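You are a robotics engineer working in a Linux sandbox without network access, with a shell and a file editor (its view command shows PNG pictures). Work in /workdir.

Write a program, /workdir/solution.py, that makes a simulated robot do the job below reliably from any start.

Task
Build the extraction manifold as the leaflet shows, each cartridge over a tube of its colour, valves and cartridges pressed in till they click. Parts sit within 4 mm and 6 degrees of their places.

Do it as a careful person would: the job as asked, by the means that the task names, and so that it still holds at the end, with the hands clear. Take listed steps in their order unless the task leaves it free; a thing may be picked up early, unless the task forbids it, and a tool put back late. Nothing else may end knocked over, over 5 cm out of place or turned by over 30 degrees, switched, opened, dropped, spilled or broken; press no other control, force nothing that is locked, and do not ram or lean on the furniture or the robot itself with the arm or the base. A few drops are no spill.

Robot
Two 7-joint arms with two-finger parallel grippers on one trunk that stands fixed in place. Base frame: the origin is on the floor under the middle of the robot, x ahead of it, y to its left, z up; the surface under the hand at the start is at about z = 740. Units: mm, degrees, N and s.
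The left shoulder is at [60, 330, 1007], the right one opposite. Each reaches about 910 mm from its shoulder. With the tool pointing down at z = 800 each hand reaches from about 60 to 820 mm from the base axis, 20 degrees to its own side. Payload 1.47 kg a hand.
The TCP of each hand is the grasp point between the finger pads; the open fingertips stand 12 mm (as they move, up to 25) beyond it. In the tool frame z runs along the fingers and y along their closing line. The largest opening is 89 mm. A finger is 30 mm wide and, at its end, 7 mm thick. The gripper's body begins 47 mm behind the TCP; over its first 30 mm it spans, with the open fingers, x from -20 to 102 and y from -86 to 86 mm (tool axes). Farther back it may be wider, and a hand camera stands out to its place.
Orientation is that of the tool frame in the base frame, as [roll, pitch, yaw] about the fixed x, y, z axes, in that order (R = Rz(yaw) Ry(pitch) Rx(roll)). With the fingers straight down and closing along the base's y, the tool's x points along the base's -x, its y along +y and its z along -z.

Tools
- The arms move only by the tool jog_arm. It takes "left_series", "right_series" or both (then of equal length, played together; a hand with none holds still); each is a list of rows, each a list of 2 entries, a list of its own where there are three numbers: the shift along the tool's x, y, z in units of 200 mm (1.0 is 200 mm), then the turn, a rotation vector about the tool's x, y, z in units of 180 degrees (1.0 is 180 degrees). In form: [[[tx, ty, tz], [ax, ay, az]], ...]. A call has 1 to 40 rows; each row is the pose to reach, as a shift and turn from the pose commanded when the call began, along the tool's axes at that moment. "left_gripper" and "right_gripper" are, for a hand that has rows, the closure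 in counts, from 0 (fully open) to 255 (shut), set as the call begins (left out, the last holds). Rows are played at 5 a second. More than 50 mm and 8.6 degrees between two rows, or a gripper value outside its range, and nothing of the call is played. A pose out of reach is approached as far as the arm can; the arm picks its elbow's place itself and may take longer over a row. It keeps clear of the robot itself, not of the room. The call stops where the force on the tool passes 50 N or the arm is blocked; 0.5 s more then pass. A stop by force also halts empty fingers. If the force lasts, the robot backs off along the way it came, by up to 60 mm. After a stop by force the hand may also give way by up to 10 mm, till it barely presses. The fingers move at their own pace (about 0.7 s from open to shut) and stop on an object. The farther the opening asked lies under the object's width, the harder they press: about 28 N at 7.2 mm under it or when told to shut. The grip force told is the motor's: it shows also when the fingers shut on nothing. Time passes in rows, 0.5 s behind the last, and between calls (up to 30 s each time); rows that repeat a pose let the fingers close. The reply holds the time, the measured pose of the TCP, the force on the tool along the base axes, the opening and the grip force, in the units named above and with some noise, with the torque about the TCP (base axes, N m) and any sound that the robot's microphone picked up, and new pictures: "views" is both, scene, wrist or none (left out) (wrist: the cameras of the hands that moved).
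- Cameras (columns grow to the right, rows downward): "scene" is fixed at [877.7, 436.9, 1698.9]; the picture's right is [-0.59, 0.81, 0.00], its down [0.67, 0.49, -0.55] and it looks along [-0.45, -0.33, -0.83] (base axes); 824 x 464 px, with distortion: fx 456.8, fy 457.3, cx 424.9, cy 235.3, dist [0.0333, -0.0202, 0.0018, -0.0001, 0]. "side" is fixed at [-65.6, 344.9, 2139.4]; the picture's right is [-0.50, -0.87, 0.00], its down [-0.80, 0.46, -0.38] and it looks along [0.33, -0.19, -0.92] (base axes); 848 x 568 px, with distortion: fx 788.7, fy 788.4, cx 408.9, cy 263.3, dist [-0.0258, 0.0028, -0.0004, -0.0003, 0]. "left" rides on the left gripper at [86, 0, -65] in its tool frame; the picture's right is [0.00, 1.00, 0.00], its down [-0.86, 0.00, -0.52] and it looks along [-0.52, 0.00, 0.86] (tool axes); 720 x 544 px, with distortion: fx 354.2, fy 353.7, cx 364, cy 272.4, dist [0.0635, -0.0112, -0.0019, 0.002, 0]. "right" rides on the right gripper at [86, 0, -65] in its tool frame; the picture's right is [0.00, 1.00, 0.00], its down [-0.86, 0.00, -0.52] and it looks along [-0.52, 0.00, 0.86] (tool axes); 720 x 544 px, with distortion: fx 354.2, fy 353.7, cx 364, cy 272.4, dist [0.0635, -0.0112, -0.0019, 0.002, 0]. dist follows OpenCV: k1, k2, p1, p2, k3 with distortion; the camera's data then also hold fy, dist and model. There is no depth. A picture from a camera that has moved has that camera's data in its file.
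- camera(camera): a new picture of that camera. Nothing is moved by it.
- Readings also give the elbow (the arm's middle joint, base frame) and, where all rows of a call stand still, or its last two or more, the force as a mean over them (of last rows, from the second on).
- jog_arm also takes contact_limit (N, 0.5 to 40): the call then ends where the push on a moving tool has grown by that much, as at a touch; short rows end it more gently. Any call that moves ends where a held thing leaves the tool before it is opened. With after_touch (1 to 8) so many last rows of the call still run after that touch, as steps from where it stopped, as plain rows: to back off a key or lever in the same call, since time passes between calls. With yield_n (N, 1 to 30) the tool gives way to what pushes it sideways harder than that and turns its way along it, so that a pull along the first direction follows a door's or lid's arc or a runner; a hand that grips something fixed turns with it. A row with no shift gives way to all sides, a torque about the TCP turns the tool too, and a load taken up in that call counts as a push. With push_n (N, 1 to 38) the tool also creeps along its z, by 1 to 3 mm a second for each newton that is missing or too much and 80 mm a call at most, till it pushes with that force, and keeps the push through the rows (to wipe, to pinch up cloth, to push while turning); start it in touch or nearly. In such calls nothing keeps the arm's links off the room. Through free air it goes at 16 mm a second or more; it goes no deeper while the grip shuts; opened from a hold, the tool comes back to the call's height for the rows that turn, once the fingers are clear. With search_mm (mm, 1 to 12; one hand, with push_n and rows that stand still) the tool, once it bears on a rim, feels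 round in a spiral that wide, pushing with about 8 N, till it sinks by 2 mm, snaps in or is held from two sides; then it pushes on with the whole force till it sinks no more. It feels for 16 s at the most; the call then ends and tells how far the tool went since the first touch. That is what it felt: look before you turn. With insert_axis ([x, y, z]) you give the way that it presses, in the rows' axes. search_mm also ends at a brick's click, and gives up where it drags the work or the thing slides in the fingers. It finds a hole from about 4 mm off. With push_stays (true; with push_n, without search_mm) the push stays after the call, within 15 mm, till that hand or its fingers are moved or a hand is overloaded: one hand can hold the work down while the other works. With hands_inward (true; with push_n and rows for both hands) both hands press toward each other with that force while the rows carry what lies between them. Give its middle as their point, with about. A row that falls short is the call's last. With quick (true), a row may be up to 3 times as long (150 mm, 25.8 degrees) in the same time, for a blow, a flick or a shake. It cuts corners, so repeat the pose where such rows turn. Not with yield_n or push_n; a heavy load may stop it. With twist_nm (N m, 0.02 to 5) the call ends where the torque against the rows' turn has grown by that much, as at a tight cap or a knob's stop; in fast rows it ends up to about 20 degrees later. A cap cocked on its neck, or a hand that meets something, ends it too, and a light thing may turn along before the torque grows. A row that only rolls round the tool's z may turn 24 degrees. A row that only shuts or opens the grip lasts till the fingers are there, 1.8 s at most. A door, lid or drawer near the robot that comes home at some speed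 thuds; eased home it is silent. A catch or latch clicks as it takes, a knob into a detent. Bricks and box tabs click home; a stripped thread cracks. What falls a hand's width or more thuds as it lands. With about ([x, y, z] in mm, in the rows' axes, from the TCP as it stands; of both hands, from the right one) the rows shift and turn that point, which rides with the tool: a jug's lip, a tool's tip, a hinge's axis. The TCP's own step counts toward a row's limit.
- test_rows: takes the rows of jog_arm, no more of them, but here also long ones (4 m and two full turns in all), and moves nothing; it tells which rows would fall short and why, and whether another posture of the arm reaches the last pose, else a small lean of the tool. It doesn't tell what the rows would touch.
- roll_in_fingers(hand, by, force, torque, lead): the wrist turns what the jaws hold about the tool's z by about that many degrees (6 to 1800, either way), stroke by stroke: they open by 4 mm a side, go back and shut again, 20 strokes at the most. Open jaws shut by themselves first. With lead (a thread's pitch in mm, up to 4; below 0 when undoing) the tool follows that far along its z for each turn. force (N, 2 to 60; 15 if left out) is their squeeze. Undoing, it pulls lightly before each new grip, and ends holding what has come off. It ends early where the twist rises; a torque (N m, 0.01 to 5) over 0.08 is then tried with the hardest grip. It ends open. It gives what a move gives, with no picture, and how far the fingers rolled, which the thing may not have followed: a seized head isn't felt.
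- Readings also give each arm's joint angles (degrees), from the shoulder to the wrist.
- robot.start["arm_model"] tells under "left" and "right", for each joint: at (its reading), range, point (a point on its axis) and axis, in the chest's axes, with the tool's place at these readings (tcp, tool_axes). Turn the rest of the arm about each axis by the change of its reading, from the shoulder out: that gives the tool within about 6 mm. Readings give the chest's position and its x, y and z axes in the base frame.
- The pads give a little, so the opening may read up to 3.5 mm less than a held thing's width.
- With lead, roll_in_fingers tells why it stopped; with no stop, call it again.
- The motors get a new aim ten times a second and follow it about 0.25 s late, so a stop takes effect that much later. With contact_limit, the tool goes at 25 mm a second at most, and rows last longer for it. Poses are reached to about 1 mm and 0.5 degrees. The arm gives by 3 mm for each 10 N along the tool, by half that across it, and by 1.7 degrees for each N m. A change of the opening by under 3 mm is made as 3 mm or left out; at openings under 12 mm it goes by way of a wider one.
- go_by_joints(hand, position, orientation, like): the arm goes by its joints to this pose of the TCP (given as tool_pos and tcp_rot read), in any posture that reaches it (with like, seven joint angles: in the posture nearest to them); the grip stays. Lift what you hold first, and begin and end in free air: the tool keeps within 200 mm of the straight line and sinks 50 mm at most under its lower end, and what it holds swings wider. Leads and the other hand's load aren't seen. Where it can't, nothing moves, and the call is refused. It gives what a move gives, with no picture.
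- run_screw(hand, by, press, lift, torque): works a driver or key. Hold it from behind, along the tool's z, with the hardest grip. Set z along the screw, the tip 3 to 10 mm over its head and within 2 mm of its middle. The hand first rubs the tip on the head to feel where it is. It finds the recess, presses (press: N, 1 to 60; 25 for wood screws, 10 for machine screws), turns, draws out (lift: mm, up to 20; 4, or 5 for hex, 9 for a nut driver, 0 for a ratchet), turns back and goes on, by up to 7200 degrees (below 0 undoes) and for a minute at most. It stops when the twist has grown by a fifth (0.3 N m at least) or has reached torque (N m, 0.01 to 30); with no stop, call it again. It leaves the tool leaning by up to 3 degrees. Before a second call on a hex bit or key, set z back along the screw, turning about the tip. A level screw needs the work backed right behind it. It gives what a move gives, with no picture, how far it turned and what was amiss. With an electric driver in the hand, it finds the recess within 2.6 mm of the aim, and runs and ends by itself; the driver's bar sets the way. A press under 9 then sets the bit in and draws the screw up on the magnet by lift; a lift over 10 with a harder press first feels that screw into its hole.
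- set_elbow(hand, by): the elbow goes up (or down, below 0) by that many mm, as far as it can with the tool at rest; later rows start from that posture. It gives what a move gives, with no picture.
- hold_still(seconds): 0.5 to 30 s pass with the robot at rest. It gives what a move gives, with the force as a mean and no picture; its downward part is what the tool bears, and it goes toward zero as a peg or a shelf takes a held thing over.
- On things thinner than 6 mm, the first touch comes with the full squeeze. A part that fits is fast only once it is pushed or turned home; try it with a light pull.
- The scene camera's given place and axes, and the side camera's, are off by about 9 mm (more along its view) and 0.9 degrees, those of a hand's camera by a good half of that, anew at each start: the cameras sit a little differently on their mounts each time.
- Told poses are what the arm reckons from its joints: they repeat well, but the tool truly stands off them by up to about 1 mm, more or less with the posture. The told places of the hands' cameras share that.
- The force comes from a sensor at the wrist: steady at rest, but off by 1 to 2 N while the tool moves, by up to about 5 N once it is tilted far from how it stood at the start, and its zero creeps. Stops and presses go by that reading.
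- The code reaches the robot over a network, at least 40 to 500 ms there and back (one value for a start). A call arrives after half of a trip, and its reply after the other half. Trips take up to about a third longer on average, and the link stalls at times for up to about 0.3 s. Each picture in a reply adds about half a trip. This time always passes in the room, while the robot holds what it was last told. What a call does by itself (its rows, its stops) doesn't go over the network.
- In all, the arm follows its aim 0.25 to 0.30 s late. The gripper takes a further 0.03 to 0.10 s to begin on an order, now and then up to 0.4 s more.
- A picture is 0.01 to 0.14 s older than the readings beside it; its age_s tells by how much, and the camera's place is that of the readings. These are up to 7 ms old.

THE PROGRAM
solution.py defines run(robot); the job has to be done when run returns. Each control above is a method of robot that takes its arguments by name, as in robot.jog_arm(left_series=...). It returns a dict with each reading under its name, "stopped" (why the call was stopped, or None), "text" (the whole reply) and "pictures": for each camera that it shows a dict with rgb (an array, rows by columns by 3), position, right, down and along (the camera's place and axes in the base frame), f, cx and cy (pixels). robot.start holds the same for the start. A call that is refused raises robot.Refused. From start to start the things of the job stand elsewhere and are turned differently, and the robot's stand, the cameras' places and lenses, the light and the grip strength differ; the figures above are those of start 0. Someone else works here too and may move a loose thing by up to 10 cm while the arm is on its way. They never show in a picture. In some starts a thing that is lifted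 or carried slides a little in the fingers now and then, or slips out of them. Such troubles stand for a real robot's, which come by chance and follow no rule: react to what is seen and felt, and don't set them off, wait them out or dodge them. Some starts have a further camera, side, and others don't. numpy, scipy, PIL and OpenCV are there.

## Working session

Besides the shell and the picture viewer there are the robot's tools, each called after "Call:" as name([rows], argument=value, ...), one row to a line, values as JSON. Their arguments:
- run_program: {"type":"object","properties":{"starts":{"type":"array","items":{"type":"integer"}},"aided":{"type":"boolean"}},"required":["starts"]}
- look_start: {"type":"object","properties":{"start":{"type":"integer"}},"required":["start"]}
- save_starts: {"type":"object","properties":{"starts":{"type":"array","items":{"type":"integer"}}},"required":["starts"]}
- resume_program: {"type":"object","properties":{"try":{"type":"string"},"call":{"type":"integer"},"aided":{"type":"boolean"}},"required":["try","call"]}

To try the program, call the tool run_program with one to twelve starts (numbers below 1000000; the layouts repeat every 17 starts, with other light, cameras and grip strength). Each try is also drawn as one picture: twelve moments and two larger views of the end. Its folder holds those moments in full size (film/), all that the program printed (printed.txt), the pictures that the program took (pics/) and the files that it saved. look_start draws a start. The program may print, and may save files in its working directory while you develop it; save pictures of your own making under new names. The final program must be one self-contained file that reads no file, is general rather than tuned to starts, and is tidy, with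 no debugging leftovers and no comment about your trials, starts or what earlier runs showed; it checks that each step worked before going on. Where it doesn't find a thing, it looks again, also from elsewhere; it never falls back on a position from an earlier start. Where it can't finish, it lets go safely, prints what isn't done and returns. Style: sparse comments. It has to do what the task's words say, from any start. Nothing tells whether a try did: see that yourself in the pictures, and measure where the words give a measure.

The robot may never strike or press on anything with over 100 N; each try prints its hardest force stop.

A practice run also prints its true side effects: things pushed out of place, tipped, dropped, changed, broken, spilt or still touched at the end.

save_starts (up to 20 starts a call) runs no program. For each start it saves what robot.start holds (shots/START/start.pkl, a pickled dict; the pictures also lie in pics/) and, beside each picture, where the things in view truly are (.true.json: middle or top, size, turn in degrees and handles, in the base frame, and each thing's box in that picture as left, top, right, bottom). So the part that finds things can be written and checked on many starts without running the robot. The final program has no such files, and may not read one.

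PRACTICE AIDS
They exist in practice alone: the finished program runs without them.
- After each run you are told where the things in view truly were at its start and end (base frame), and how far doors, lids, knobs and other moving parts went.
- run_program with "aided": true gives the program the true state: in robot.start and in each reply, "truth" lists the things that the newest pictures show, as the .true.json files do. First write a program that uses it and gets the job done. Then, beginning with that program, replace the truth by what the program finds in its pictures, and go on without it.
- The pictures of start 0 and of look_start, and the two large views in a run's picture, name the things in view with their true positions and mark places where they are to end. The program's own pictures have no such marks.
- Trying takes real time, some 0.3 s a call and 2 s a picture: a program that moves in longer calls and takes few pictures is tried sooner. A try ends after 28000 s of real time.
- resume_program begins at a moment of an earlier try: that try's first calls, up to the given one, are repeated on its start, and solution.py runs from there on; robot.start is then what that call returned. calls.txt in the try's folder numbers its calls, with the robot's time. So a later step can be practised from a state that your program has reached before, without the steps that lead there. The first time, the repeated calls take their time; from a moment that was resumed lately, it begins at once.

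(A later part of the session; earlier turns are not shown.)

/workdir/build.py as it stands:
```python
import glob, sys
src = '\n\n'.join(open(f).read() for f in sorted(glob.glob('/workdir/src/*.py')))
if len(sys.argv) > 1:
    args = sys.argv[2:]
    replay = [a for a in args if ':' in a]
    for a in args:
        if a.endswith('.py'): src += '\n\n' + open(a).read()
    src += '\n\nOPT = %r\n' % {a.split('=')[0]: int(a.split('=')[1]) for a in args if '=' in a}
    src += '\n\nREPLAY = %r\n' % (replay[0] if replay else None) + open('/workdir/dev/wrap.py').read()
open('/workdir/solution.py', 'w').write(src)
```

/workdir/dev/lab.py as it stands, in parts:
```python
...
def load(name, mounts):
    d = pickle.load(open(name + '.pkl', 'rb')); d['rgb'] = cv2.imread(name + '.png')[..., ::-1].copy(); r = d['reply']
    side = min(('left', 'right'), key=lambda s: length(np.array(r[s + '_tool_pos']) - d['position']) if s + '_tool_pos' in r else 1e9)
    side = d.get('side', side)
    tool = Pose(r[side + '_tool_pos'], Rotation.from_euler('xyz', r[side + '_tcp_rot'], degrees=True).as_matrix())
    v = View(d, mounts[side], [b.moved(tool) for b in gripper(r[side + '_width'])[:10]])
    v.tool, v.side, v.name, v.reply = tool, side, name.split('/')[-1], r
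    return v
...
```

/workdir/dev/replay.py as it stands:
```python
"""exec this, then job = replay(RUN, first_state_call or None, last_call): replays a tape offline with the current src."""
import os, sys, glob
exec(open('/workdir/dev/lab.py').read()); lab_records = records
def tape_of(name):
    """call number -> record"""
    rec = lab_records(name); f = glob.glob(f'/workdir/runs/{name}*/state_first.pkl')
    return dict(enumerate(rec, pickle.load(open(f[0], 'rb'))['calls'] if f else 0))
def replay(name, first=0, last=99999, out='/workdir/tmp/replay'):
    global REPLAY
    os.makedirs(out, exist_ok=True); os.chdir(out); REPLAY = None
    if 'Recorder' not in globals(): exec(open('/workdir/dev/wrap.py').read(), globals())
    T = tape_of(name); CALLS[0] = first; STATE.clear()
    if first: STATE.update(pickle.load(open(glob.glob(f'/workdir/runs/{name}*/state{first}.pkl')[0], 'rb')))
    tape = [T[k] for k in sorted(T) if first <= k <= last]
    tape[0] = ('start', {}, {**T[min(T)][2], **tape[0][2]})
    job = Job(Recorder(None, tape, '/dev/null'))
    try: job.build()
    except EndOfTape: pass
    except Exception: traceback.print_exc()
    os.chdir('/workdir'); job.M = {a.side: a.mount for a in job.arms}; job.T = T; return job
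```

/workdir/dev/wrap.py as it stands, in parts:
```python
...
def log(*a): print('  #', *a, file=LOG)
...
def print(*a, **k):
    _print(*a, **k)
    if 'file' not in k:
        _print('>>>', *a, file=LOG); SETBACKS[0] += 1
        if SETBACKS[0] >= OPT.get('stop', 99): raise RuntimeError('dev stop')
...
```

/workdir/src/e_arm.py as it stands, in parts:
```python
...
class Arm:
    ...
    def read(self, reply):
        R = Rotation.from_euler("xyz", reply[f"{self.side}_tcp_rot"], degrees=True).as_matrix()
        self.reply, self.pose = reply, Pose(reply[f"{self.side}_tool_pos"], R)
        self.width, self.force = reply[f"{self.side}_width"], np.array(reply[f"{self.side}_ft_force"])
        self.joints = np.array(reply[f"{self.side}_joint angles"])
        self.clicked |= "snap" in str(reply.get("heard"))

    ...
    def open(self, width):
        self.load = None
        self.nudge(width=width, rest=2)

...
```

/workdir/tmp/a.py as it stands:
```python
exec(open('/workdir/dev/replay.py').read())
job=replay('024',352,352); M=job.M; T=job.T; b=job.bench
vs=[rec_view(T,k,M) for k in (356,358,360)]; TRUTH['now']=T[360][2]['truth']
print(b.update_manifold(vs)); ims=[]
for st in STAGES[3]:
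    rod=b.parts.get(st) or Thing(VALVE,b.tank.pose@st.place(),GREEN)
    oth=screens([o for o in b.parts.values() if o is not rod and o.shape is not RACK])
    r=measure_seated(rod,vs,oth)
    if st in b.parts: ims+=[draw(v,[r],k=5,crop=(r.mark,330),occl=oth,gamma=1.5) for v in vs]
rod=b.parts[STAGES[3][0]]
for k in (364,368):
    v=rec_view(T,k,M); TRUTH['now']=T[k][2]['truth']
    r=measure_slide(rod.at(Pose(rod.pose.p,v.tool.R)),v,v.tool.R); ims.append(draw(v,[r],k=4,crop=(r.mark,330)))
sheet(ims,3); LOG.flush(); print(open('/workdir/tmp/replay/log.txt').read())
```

View /workdir/tmp/m.png

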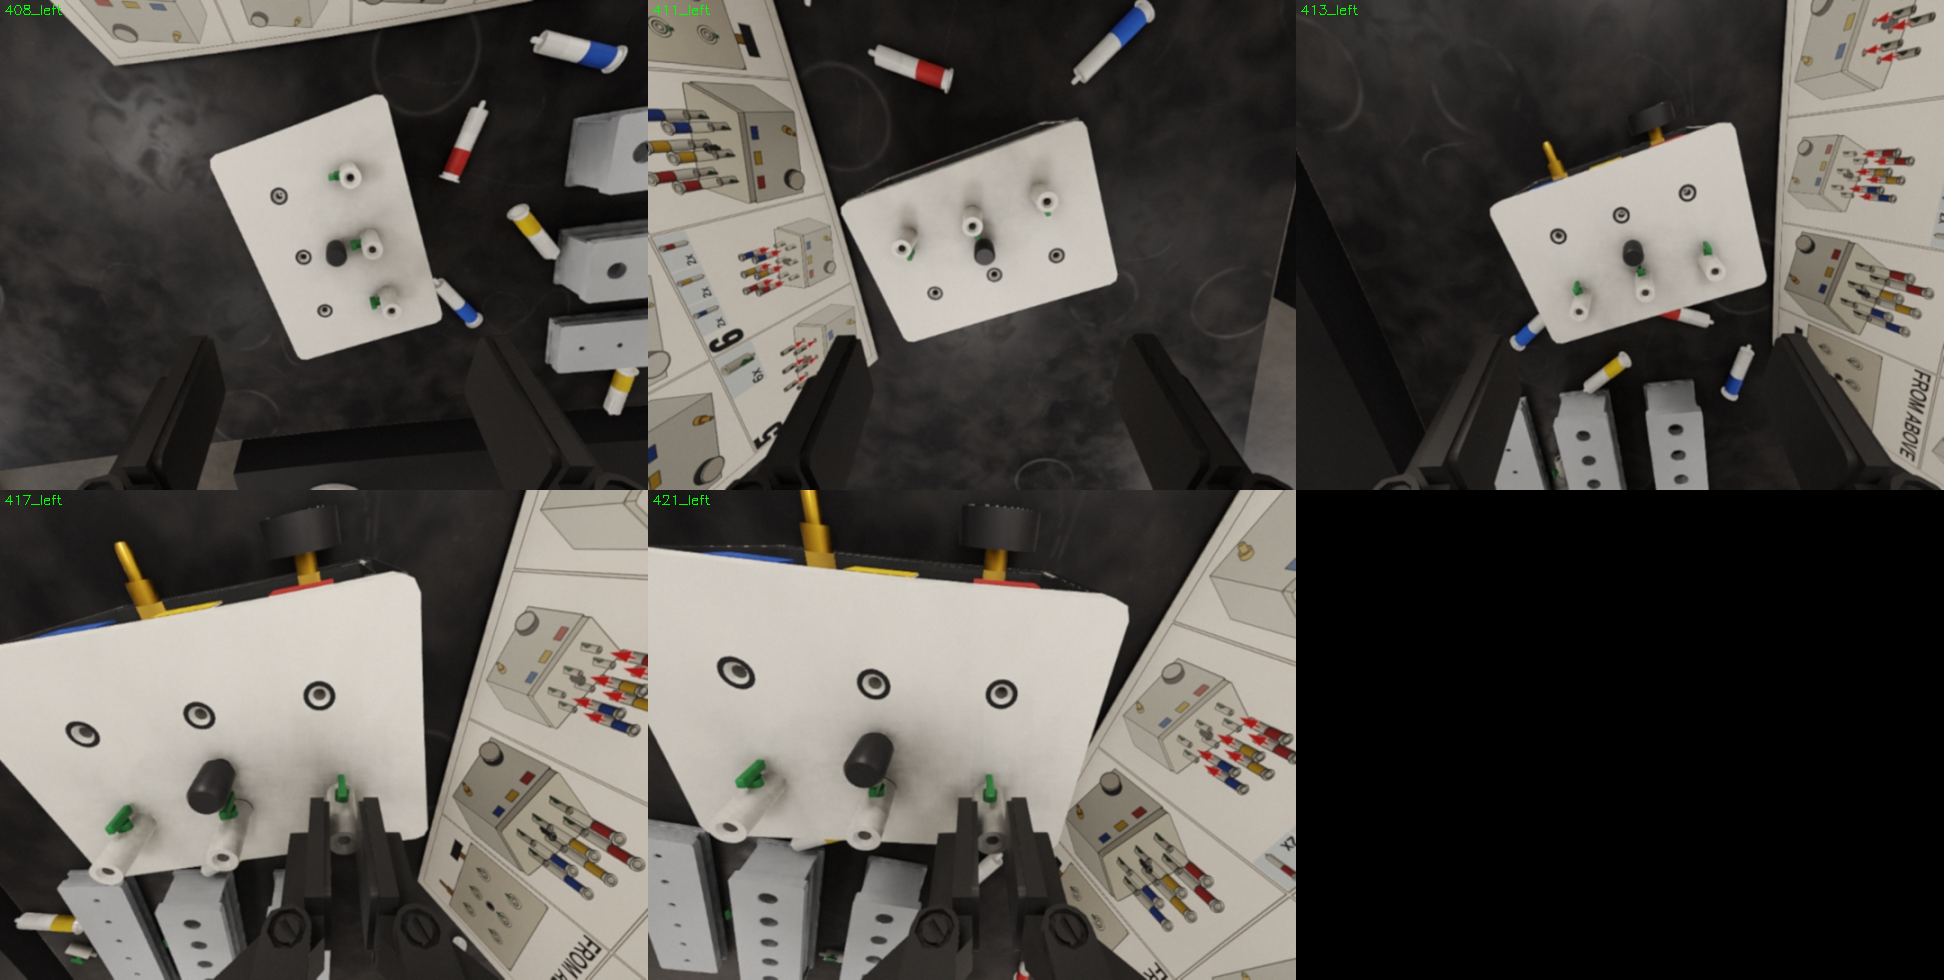

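```bash
cd /workdir; sed -i "s|glob.glob(f'/workdir/runs/{name}\*/state{first}.pkl')\[0\]|(glob.glob(f'/workdir/runs/{name}*/state{first}.pkl') + glob.glob(f'/workdir/runs/{name}*/state_first.pkl'))[0]|" dev/replay.py; python3 tmp/a.py
```

```text
0.5679716290196841
  # state 352
  # grasp_for valve right final True open 32 yaw -180 lean 0 room 2.6
  # find_again lid [534.3 270.8 858.7] yaw -168.4 TRUE err [ 0.3 -0.2  0.7] yaw 12.0 tilt 0 sup 0.97/275 moved [ 0.  -0.4  0.3]
>>> 0.5679716290196841
  # measure_seated valve dz -0.6 lean 1.0 roll -10.3 yaw -178.8  err [-0.1  0.2  0.6] yaw -178.0 tilt 1 sup 0.66/214
  # measure_seated valve dz 0.4 lean 1.7 roll -3.9 yaw -172.3  err [-0.4  0.2  0.5] yaw -172.0 tilt 1 sup 0.60/251
  # measure_seated valve dz -0.6 lean 2.3 roll 2.1 yaw -166.3  err [0.2 0.  0.5] yaw -168.0 tilt 2 sup 0.57/215
  # measure_seated valve dz -3.3 lean 0.8 roll -0.4 yaw -168.8 valve [573.6 307.  872.9] ax [0.01, -0.0, -1.0] x [-0.19, 0.98, -0.0] sup 0.03/180
  # measure_seated valve dz -0.6 lean 2.2 roll -0.2 yaw -168.6 valve [528.7 298.4 875.5] ax [0.01, -0.04, -1.0] x [-0.2, 0.98, -0.04] sup 0.02/218
  # measure_seated valve dz 3.5 lean 1.3 roll -1.1 yaw -169.5 valve [483.4 288.3 879.7] ax [0.02, 0.01, -1.0] x [-0.18, 0.98, 0.0] sup 0.07/249
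  # measure_slide mark [0.7 0.1 0.1] roll 0.0 yaw -178.5 yaw -178.0 tilt 1 sup 0.63/80
  # measure_slide mark [0.3 0.  0.2] roll 0.3 yaw -163.2 yaw -163.0 tilt 1 sup 0.50/80
```

View /workdir/tmp/m.png

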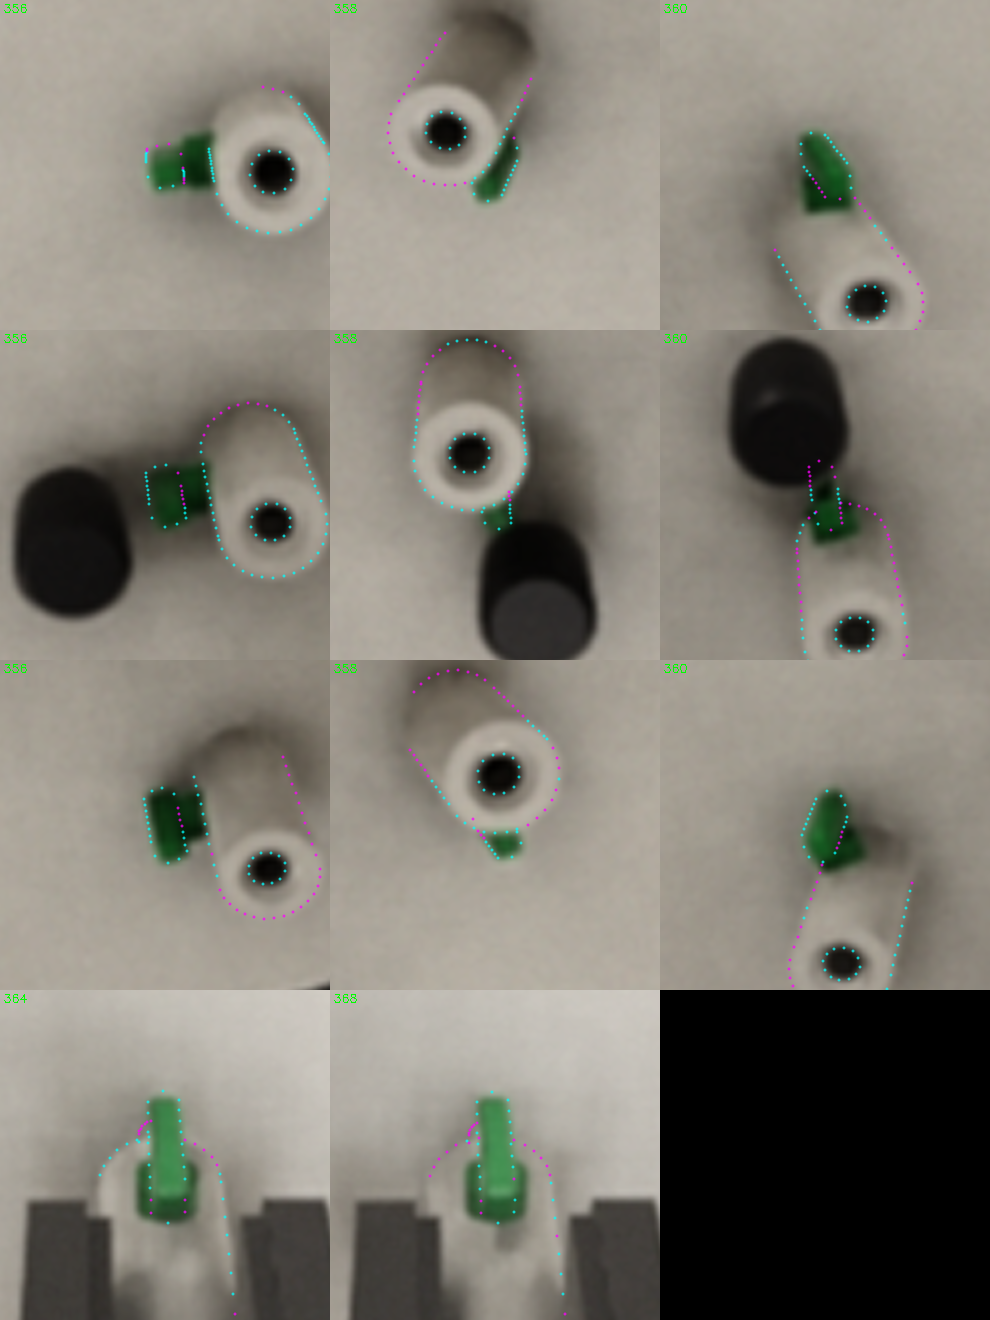

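```bash
cd /workdir; python3 build.py dev 023_start0::352 stop=2
```

```text
(no output)
```

Call:
resume_program(try="023_start0", call=352, aided=true)

```text
start 0: the program ran to its end; ended at 1413 s after 277 calls; force stops 0; side effects: vac cartridge3 is still touched; picture: runs/025_start0/film.png
truly, at the start (base frame, mm): manifold tank middle [531.0, 285.0, 796.0], turned -168.0 degrees; collection rack middle [472.0, 479.0, 788.0], turned -167.0 degrees; manifold lid middle [319.0, 297.0, 770.0], turned 115.0 degrees; red collection tube middle [555.0, -110.0, 787.0], turned 90.0 degrees; yellow collection tube middle [555.0, 10.0, 787.0], turned 90.0 degrees; blue collection tube middle [555.0, -190.0, 787.0], turned 90.0 degrees; red collection tube middle [555.0, -30.0, 787.0], turned 90.0 degrees; yellow collection tube middle [555.0, -150.0, 787.0], turned 90.0 degrees; blue collection tube middle [555.0, -70.0, 787.0], turned 90.0 degrees; slip valve middle [502.0, -168.0, 748.0], turned -95.0 degrees; slip valve middle [340.0, 156.0, 748.0], turned 22.0 degrees; slip valve middle [389.0, -88.0, 748.0], turned 0.0 degrees; slip valve middle [266.0, -121.0, 748.0], turned 54.0 degrees; slip valve middle [492.0, 150.0, 748.0], turned -24.0 degrees; slip valve middle [438.0, -270.0, 748.0], turned -109.0 degrees; red sorbent cartridge middle [581.0, 137.0, 749.0], turned -25.0 degrees
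truly, at the end (base frame, mm): manifold tank middle [531.0, 285.0, 796.0], turned -168.0 degrees; collection rack middle [534.0, 270.0, 799.0], turned 12.0 degrees; manifold lid middle [534.0, 269.0, 858.0], turned 11.0 degrees; slip valve middle [484.0, 287.0, 875.0], turned -170.0 degrees; slip valve middle [493.0, 240.0, 875.0], turned -168.0 degrees; slip valve middle [529.0, 297.0, 875.0], turned -169.0 degrees; slip valve middle [574.0, 306.0, 875.0], turned -170.0 degrees; slip valve middle [538.0, 249.0, 876.0], turned -168.0 degrees; slip valve middle [583.0, 258.0, 875.0], turned -168.0 degrees; red sorbent cartridge middle [581.0, 137.0, 749.0], turned -25.0 degrees; yellow sorbent cartridge middle [256.0, -48.0, 749.0], turned 175.0 degrees; blue sorbent cartridge middle [643.0, 50.0, 749.0], turned 68.0 degrees; red sorbent cartridge middle [677.0, -124.0, 1012.0], turned 16.0 degrees; yellow sorbent cartridge middle [476.0, 63.0, 749.0], turned -144.0 degrees; blue sorbent cartridge middle [409.0, 147.0, 749.0], turned 37.0 degrees; tube holder middle [555.0, -90.0, 765.0], turned -90.0 degrees
Setback: something is in the way of the valve
Setback: the right arm has no free way
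", line 1655, in persist
    print("Setback:", setback)
    ~~~~~^^^^^^^^^^^^^^^^^^^^^
  File "solution.py", line 1748, in print
    if SETBACKS[0] >= OPT.get('stop', 99): raise RuntimeError('dev stop')
                                           ^^^^^^^^^^^^^^^^^^^^^^^^^^^^^^
RuntimeError: dev stop

calls 629 real 778 cpu 47
```

```bash
cd /workdir; cat > dev/brief.sh <<'E'
#!/bin/bash
# brief.sh RUN : the notable lines of a log
grep -E "^  #|^>>>|heard|REFUSED|stopped|Error|File" /workdir/runs/$1*/log.txt | grep -vE "find_again (stand|valve stand|lid|tank) .*moved \[ ?-?0\.[0-9]? +-?0\.|# state" | sed -E 's/ ax \[[^]]*\] x \[[^]]*\]//; s/ +/ /g; s/^ # //' | cut -c1-${2:-170}
E
chmod +x dev/brief.sh; dev/brief.sh 025; tail -32 runs/025_start0/log.txt | head -14 | cut -c1-200
```

```text
grasp_for valve right final True open 32 yaw -180 lean 0 room 2.6
inspect_rod valve [ 266.4 -121.7 749.1] TRUE err [ 0.4 -0.7 1.1] yaw 54.0 tilt 90 sup 0.89/187
grasp_for valve right final True open 32 yaw -180 lean 0 room 2.6
>>> Setback: something is in the way of the valve
survey valve stand[336, -90]0.97 stand[555, -90]0.92 stand[445, -90]0.79 leaflet[705, 236]0.75 blue cartridge[379, 124]0.92 yellow cartridge[294, -51]0.91 blue cartridge[
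grasp_for valve right final True open 32 yaw -180 lean 0 room 3.8
inspect_rod valve [ 266.4 -121.7 748.9] TRUE err [ 0.4 -0.7 0.9] yaw 54.0 tilt 90 sup 0.92/187
grasp_for valve right final True open 32 yaw -180 lean 0 room 3.9
measure_offered valve [ 395.1 -288.5 937.4] TRUE err [0.1 1.5 0.4] yaw -7.0 tilt 46 sup 0.66/161 shift [ 2.1 2.7 -2.2] roll 8 tilt [-5. -2.7]
measure_held valve [354.6 273. 783.1] TRUE err [ 0.6 -1. 0.1] yaw -170.0 tilt 7 sup 0.80/84 tipshift [ 2.6 0.8 -0. ] roll 2.2 tilt [10.4 1.1]
measure_slide mark [-0.2 -0.2 -0.1] roll 0.8 yaw -167.7 yaw -168.0 tilt 4 sup 0.63/82
424 plug_in>press>bear l [572.4 310.6 908.2] F [ 3.5 2.4 20.5] w 11.2 heard: snap
press height -1.9 click True goal [573.1 310.2 910.1]
measure_slide mark [ 0.3 -0.7 0.9] roll 2.6 yaw -165.8 yaw -167.0 tilt 5 sup 0.43/84
put ====================valve [574. 306.9 875.7] TRUE err [ 0. -1.1 0.7] yaw -170.0 tilt 5 sup 0.00/0.0
grasp_for valve right final False open 45 yaw 90 lean 0 room 6.1
inspect_rod valve [388.9 -88.1 748.7] TRUE err [-0.1 -0.1 0.7] yaw 0.0 tilt 90 sup 0.86/204
grasp_for valve right final False open 45 yaw 90 lean 0 room 6.8
grasp_for valve right final True open 32 yaw -180 lean 0 room 10.0
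inspect_rod valve [ 393.1 -290.1 748.8] TRUE err [ 0.1 -0.1 0.8] yaw 45.0 tilt 90 sup 0.93/186
grasp_for valve right final True open 32 yaw -180 lean 0 room 10.0
measure_offered valve [ 395.5 -287.7 937.9] TRUE err [0.5 1.3 0.9] yaw -7.0 tilt 45 sup 0.65/162 shift [ 1.4 2.9 -1.7] roll 9 tilt [-5.7 -3.9]
measure_held valve [354.7 273.2 782.7] TRUE err [ 0.7 -1.8 -0.3] yaw -169.0 tilt 6 sup 0.79/89 tipshift [ 2.5 0.8 -0. ] roll -0.3 tilt [11.9 1.1]
measure_slide mark [ 0. 0. -0.4] roll -0.0 yaw -168.3 yaw -169.0 tilt 6 sup 0.66/89
488 plug_in>press>bear l [526.4 303.4 907.5] F [ 3.6 1.4 17.8] w 11.2 heard: snap
press height -2.0 click True goal [527.8 302.6 909.5]
measure_slide mark [ 0.1 -0.3 1.2] roll 1.3 yaw -167.2 yaw -169.0 tilt 7 sup 0.51/84
put ====================valve [528.6 297.5 875.8] TRUE err [ 0.6 -0.5 0.8] yaw -169.0 tilt 7 sup 0.00/0.0
grasp_for valve right final False open 26 yaw 0 lean 0 room 4.4
inspect_rod valve [ 501.7 -167.4 748.9] TRUE err [-0.3 0.6 0.9] yaw -95.0 tilt 90 sup 0.88/175
grasp_for valve right final False open 26 yaw 0 lean 0 room 4.9
grasp_for valve right final True open 32 yaw -180 lean 0 room 10.0
find_again stand [443.9 -89.2 737.2] yaw 90.1 sup 0.78/174 moved [-1.1 0.7 -0.5]
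inspect_rod None
grasp_for valve right final True open 34 yaw -180 lean 0 room 10.0
inspect_rod valve [ 492.8 -304. 744.6] TRUE err [-0.2 -0. -0.4] yaw 86.0 tilt 90 sup 0.85/206
grasp_for valve right final True open 34 yaw -180 lean 0 room 10.0
measure_offered valve [337.3 116. 935.8] TRUE err [-0.7 1. 2.8] yaw 125.0 tilt 45 sup 0.49/162 shift [ 1.1 -3.3 -3.2] roll -115 tilt [4.6 2. ]
measure_held valve [353.4 273. 782.4] TRUE err [ 0.4 -2. -0.6] yaw -167.0 tilt 6 sup 0.78/82 tipshift [ 2.1 -1.8 -0. ] roll -1.1 tilt [ 7.7 -3.3]
find_again lid [533.8 269.5 858.1] yaw -168.1 TRUE err [-0.2 0.5 0.1] yaw 12.0 tilt 0 sup 0.92/61 moved [-0.4 -1. -0.2]
measure_slide mark [-0.2 0.1 -0.3] roll -0.2 yaw -168.4 yaw -169.0 tilt 3 sup 0.41/82
554 plug_in>press>bear l [480.6 288.3 910.4] F [ 0.1 0.2 20. ] w 11.2 heard: snap
press height -2.1 click True goal [481.8 288. 912.5]
measure_slide mark [0.3 0.6 0.8] roll -2.7 yaw -170.6 yaw -169.0 tilt 5 sup 0.42/81
put ====================valve [483.1 286.9 875.6] TRUE err [ 0.1 -1.1 0.6] yaw -167.0 tilt 5 sup 0.00/0.0
measure_seated valve dz 0.4 lean 0.4 roll -10.3 yaw -178.5 err [ 0.4 -0.3 1. ] yaw -178.0 tilt 0 sup 0.50/246
measure_seated valve dz 1.8 lean 0.9 roll -3.7 yaw -171.9 err [0.1 0.3 1.3] yaw -172.0 tilt 0 sup 0.55/255
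measure_seated valve dz 0.6 lean 1.0 roll 3.1 yaw -165.1 err [-0.2 -0.1 1.1] yaw -167.0 tilt 0 sup 0.47/264
measure_seated valve dz 0.8 lean 1.7 roll 1.7 yaw -166.5 err [-0.1 -0.2 1.2] yaw -170.0 tilt 1 sup 0.47/242
measure_seated valve dz 1.2 lean 3.5 roll 0.9 yaw -167.3 err [-0. -0.9 1.5] yaw -169.0 tilt 3 sup 0.46/251
measure_seated valve dz 1.0 lean 4.2 roll 3.1 yaw -165.1 err [ 0.2 -0.1 1.2] yaw -167.0 tilt 4 sup 0.54/253
measure_seated valve dz 0.4 lean 0.1 roll 0.4 yaw -168.1 err [0. 0.1 0.9] yaw -168.0 tilt 0 sup 0.51/238
measure_seated valve dz 1.7 lean 0.4 roll -0.0 yaw -168.6 err [-0.1 -0.1 1.1] yaw -168.0 tilt 1 sup 0.61/254
measure_seated valve dz 0.7 lean 0.7 roll 3.3 yaw -165.2 err [-0.1 0.1 1. ] yaw -168.0 tilt 0 sup 0.48/264
measure_seated valve dz 0.7 lean 1.2 roll 2.0 yaw -166.6 err [-0.5 -0.5 1.1] yaw -170.0 tilt 1 sup 0.46/242
measure_seated valve dz 1.0 lean 2.7 roll 1.7 yaw -166.9 err [-0.6 -0.2 1.3] yaw -169.0 tilt 3 sup 0.45/251
measure_seated valve dz 0.8 lean 0.9 roll 2.5 yaw -166.0 err [-0.4 -0.1 1.2] yaw -170.0 tilt 1 sup 0.46/254
grasp_for red cartridge right final False open 84 yaw 90 lean 15 room 10.0
inspect_rod red cartridge [ 759.4 -122.1 749. ] sup 0.91/281
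grasp_for red cartridge right final False open 84 yaw 90 lean 15 room 10.0
grasp_for red cartridge right final True open 32 yaw -180 lean 0 room 10.0
inspect_rod red cartridge [ 677.2 -123.5 748.9] sup 0.89/282
grasp_for red cartridge right final True open 32 yaw 180 lean 0 room 10.0
622 fetch>hand_over>travel REFUSED it found no way there; nothing moved
624 fetch>hand_over>travel REFUSED it found no way there; nothing moved
626 fetch>hand_over>travel REFUSED it found no way there; nothing moved
627 fetch>hand_over>travel REFUSED it found no way there; nothing moved
628 fetch>hand_over>travel REFUSED it found no way there; nothing moved
629 fetch>hand_over>travel REFUSED it found no way there; nothing moved
>>> Setback: the right arm has no free way
 File "solution.py", line 1652, in persist
 File "<string>", line 16, in logged
 File "solution.py", line 1664, in put
 File "solution.py", line 1438, in fetch
 File "solution.py", line 1460, in hand_over
 File "solution.py", line 985, in travel
 File "solution.py", line 1788, in run
 File "solution.py", line 1687, in run
 File "solution.py", line 1669, in build
 File "solution.py", line 1669, in <genexpr>
 File "solution.py", line 1777, in _new_persist
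 File "solution.py", line 1655, in persist
 File "solution.py", line 1748, in print
 if SETBACKS[0] >= OPT.get('stop', 99): raise RuntimeError('dev stop')
RuntimeError: dev stop
           ~~~~~~~~~~~~~~^^
  File "solution.py", line 1460, in hand_over
    right.travel(self.offer())
    ~~~~~~~~~~~~^^^^^^^^^^^^^^
  File "solution.py", line 985, in travel
    raise Setback(f"the {self.side} arm has no free way")
<run_path>.Setback: the right arm has no free way

During handling of the above exception, another exception occurred:

Traceback (most recent call last):
  File "solution.py", line 1788, in run
    try: plain_run(Recorder(robot, tape))
         ~~~~~~~~~^^^^^^^^^^^^^^^^^^^^^^^
```

```bash
cd /workdir; sed -n '4,16p' runs/025_start0/log.txt | cut -c1-200; grep -E "^6(19|2)" runs/025_start0/log.txt | cut -c1-150; cat > tmp/a.py <<'E'
exec(open('/workdir/dev/replay.py').read())
T=tape_of('025')
for k in range(620,630):
    n,kw,r=T[k]
    if n=='go_by_joints': print(k,np.array(kw['position']),np.array(kw['orientation']),np.array(kw['like']).round())
    if not isinstance(r,str): print('   now',r['right_joint angles'],r['left_tool_pos'])
st=pickle.load(open('/workdir/shots/0/start.pkl','rb')); print(st['arm_model']['right']['range'])
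for k in (360,361,362): print(T[k][2]['text'][:300] if k==361 else '', T[k][1] if k==0 else '')
E
python3 tmp/a.py
```

```text
354 inspect_rod>views_of>park>travel l [ 329.   540.2 1089.8] F [0.6 0.3 0.6] w 18.5  
355 fetch>inspect_rod>views_of>travel r [ 282.9 -100.   930.2] F [-0.2 -0.4  0.1] w 35.2  
356 fetch>inspect_rod>views_of>look r [ 283.2 -100.1  930.4] F [-0.3 -0.3  0.1] w 88.8 PIC 
357 fetch>inspect_rod>views_of>travel r [ 283.3 -133.8  930.6] F [-0.6  0.1  0. ] w 88.8  
358 fetch>inspect_rod>views_of>look r [ 283.3 -134.   930.5] F [-0.7  0.1  0. ] w 88.8 PIC 
  # find_again valve stand [335.3 -90.5 740.7] yaw 90.0 sup 0.98/266 moved [ 0.4 -0.7  0.3]
  # inspect_rod valve [ 266.4 -121.7  749.1] ax [0.81, -0.59, 0.01] x [-0.41, -0.55, 0.72] TRUE err [ 0.4 -0.7  1.1] yaw 54.0 tilt 90 sup 0.89/187
  # grasp_for valve right final True open 32 yaw -180 lean 0 room 2.6
359 fetch>pick>travel r [ 277.4 -128.3  909.4] F [-0.4 -0.1  0.3] w 88.8  
360 fetch>pick>jog r [ 276.2 -129.   876.4] F [-0.4 -0.1  0.1] w 32.0  
361 fetch>pick>feel>jog r [ 276.7 -128.2  782.2] F [-0.6 -0.1  0.1] w 32.0  touch
>>> Setback: something is in the way of the valve
362 recover>open l [ 329.2  539.9 1089.7] F [ 0.8 -0.5  0.2] w 30.4  
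619 fetch>pick>feel>jog r [ 675.9 -112.3  766.4] F [ 0.3 -0.5 -0.2] w 32.4  
620 fetch>pick>grip r [ 676.  -112.4  766.4] F [ 0.2 -0.5 -0.2] w 15.2  
621 fetch>pick>rise>jog r [ 675.6 -112.8  910.2] F [ 0.3 -0.5 -0.5] w 15.2  
622 fetch>hand_over>travel REFUSED it found no way there; nothing moved
623 fetch>hand_over>travel r [ 675.3 -113.   949.8] F [ 0.3 -0.3 -0.4] w 15.2  
624 fetch>hand_over>travel REFUSED it found no way there; nothing moved
625 fetch>hand_over>travel r [ 674.9 -112.9 1030.1] F [ 0.3 -0.6 -0.5] w 14.8  
626 fetch>hand_over>travel REFUSED it found no way there; nothing moved
627 fetch>hand_over>travel REFUSED it found no way there; nothing moved
628 fetch>hand_over>travel REFUSED it found no way there; nothing moved
629 fetch>hand_over>travel REFUSED it found no way there; nothing moved
   now [17.7, 49.4, 2.3, 77.7, -1.9, 52.7, -78.2] [330.0, 539.8, 1090.0]
   now [17.1, 39.8, 3.4, 69.9, -2.1, 70.2, -78.1] [330.0, 539.8, 1090.0]
622 [494.95  90.   940.  ] [-180.   45.  -90.] [ 35.  15.   0. 114.  63.  41.  79.]
623 [ 675.6 -112.8  950.2] [179.9  -0.3  98.6] [ 17.  39.   3.  65.  -2.  76. -78.]
   now [17.1, 38.9, 3.7, 64.9, -2.1, 76.2, -78.2] [330.0, 539.8, 1090.0]
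624 [494.95  90.   940.  ] [-180.   45.  -90.] [ 35.  15.   0. 114.  63.  41.  79.]
625 [ 675.3 -113.  1030. ] [179.9  -0.2  98.6] [ 18.  42.   4.  46.  -2.  92. -78.]
   now [17.5, 42.1, 4.0, 46.4, -2.4, 91.4, -78.2] [330.0, 539.8, 1090.0]
626 [ 494.95   90.   1030.  ] [-180.   45.  -90.] [ 34.   8.   0. 109.  53.  48.  92.]
627 [494.95  90.   940.  ] [-180.   45.  -90.] [ 13.  16.  25. 115.  56.  36.  83.]
628 [494.95  90.   980.  ] [-180.   45.  -90.] [ 12.  12.  25. 113.  52.  40.  88.]
629 [ 494.95   90.   1030.  ] [-180.   45.  -90.] [ 11.   9.  25. 109.  48.  45.  95.]
[[-175.0, 175.0], [-116.0, 118.0], [-175.0, 175.0], [-3.0, 181.0], [-175.0, 175.0], [-95.0, 178.0], [-175.0, 175.0]]
 
time: 845.4
left_tool_pos: [329.2, 539.9, 1089.7]
left_tcp_rot: [-179.8, -0.2, -60.2]
left_ft_force: [0.9, -0.5, 0.4]
left_wrist_torque: [0.07, 0.13, -0.01]
left_width: 18.5
left_grip_force: 0.1
left_joint angles: [-37.5, -26.4, -0.4, 122.1, 0.0, 84.2, -98.1]
left_elbow: [-6.0, 278.9, 1293.0]
right_ 
 
```

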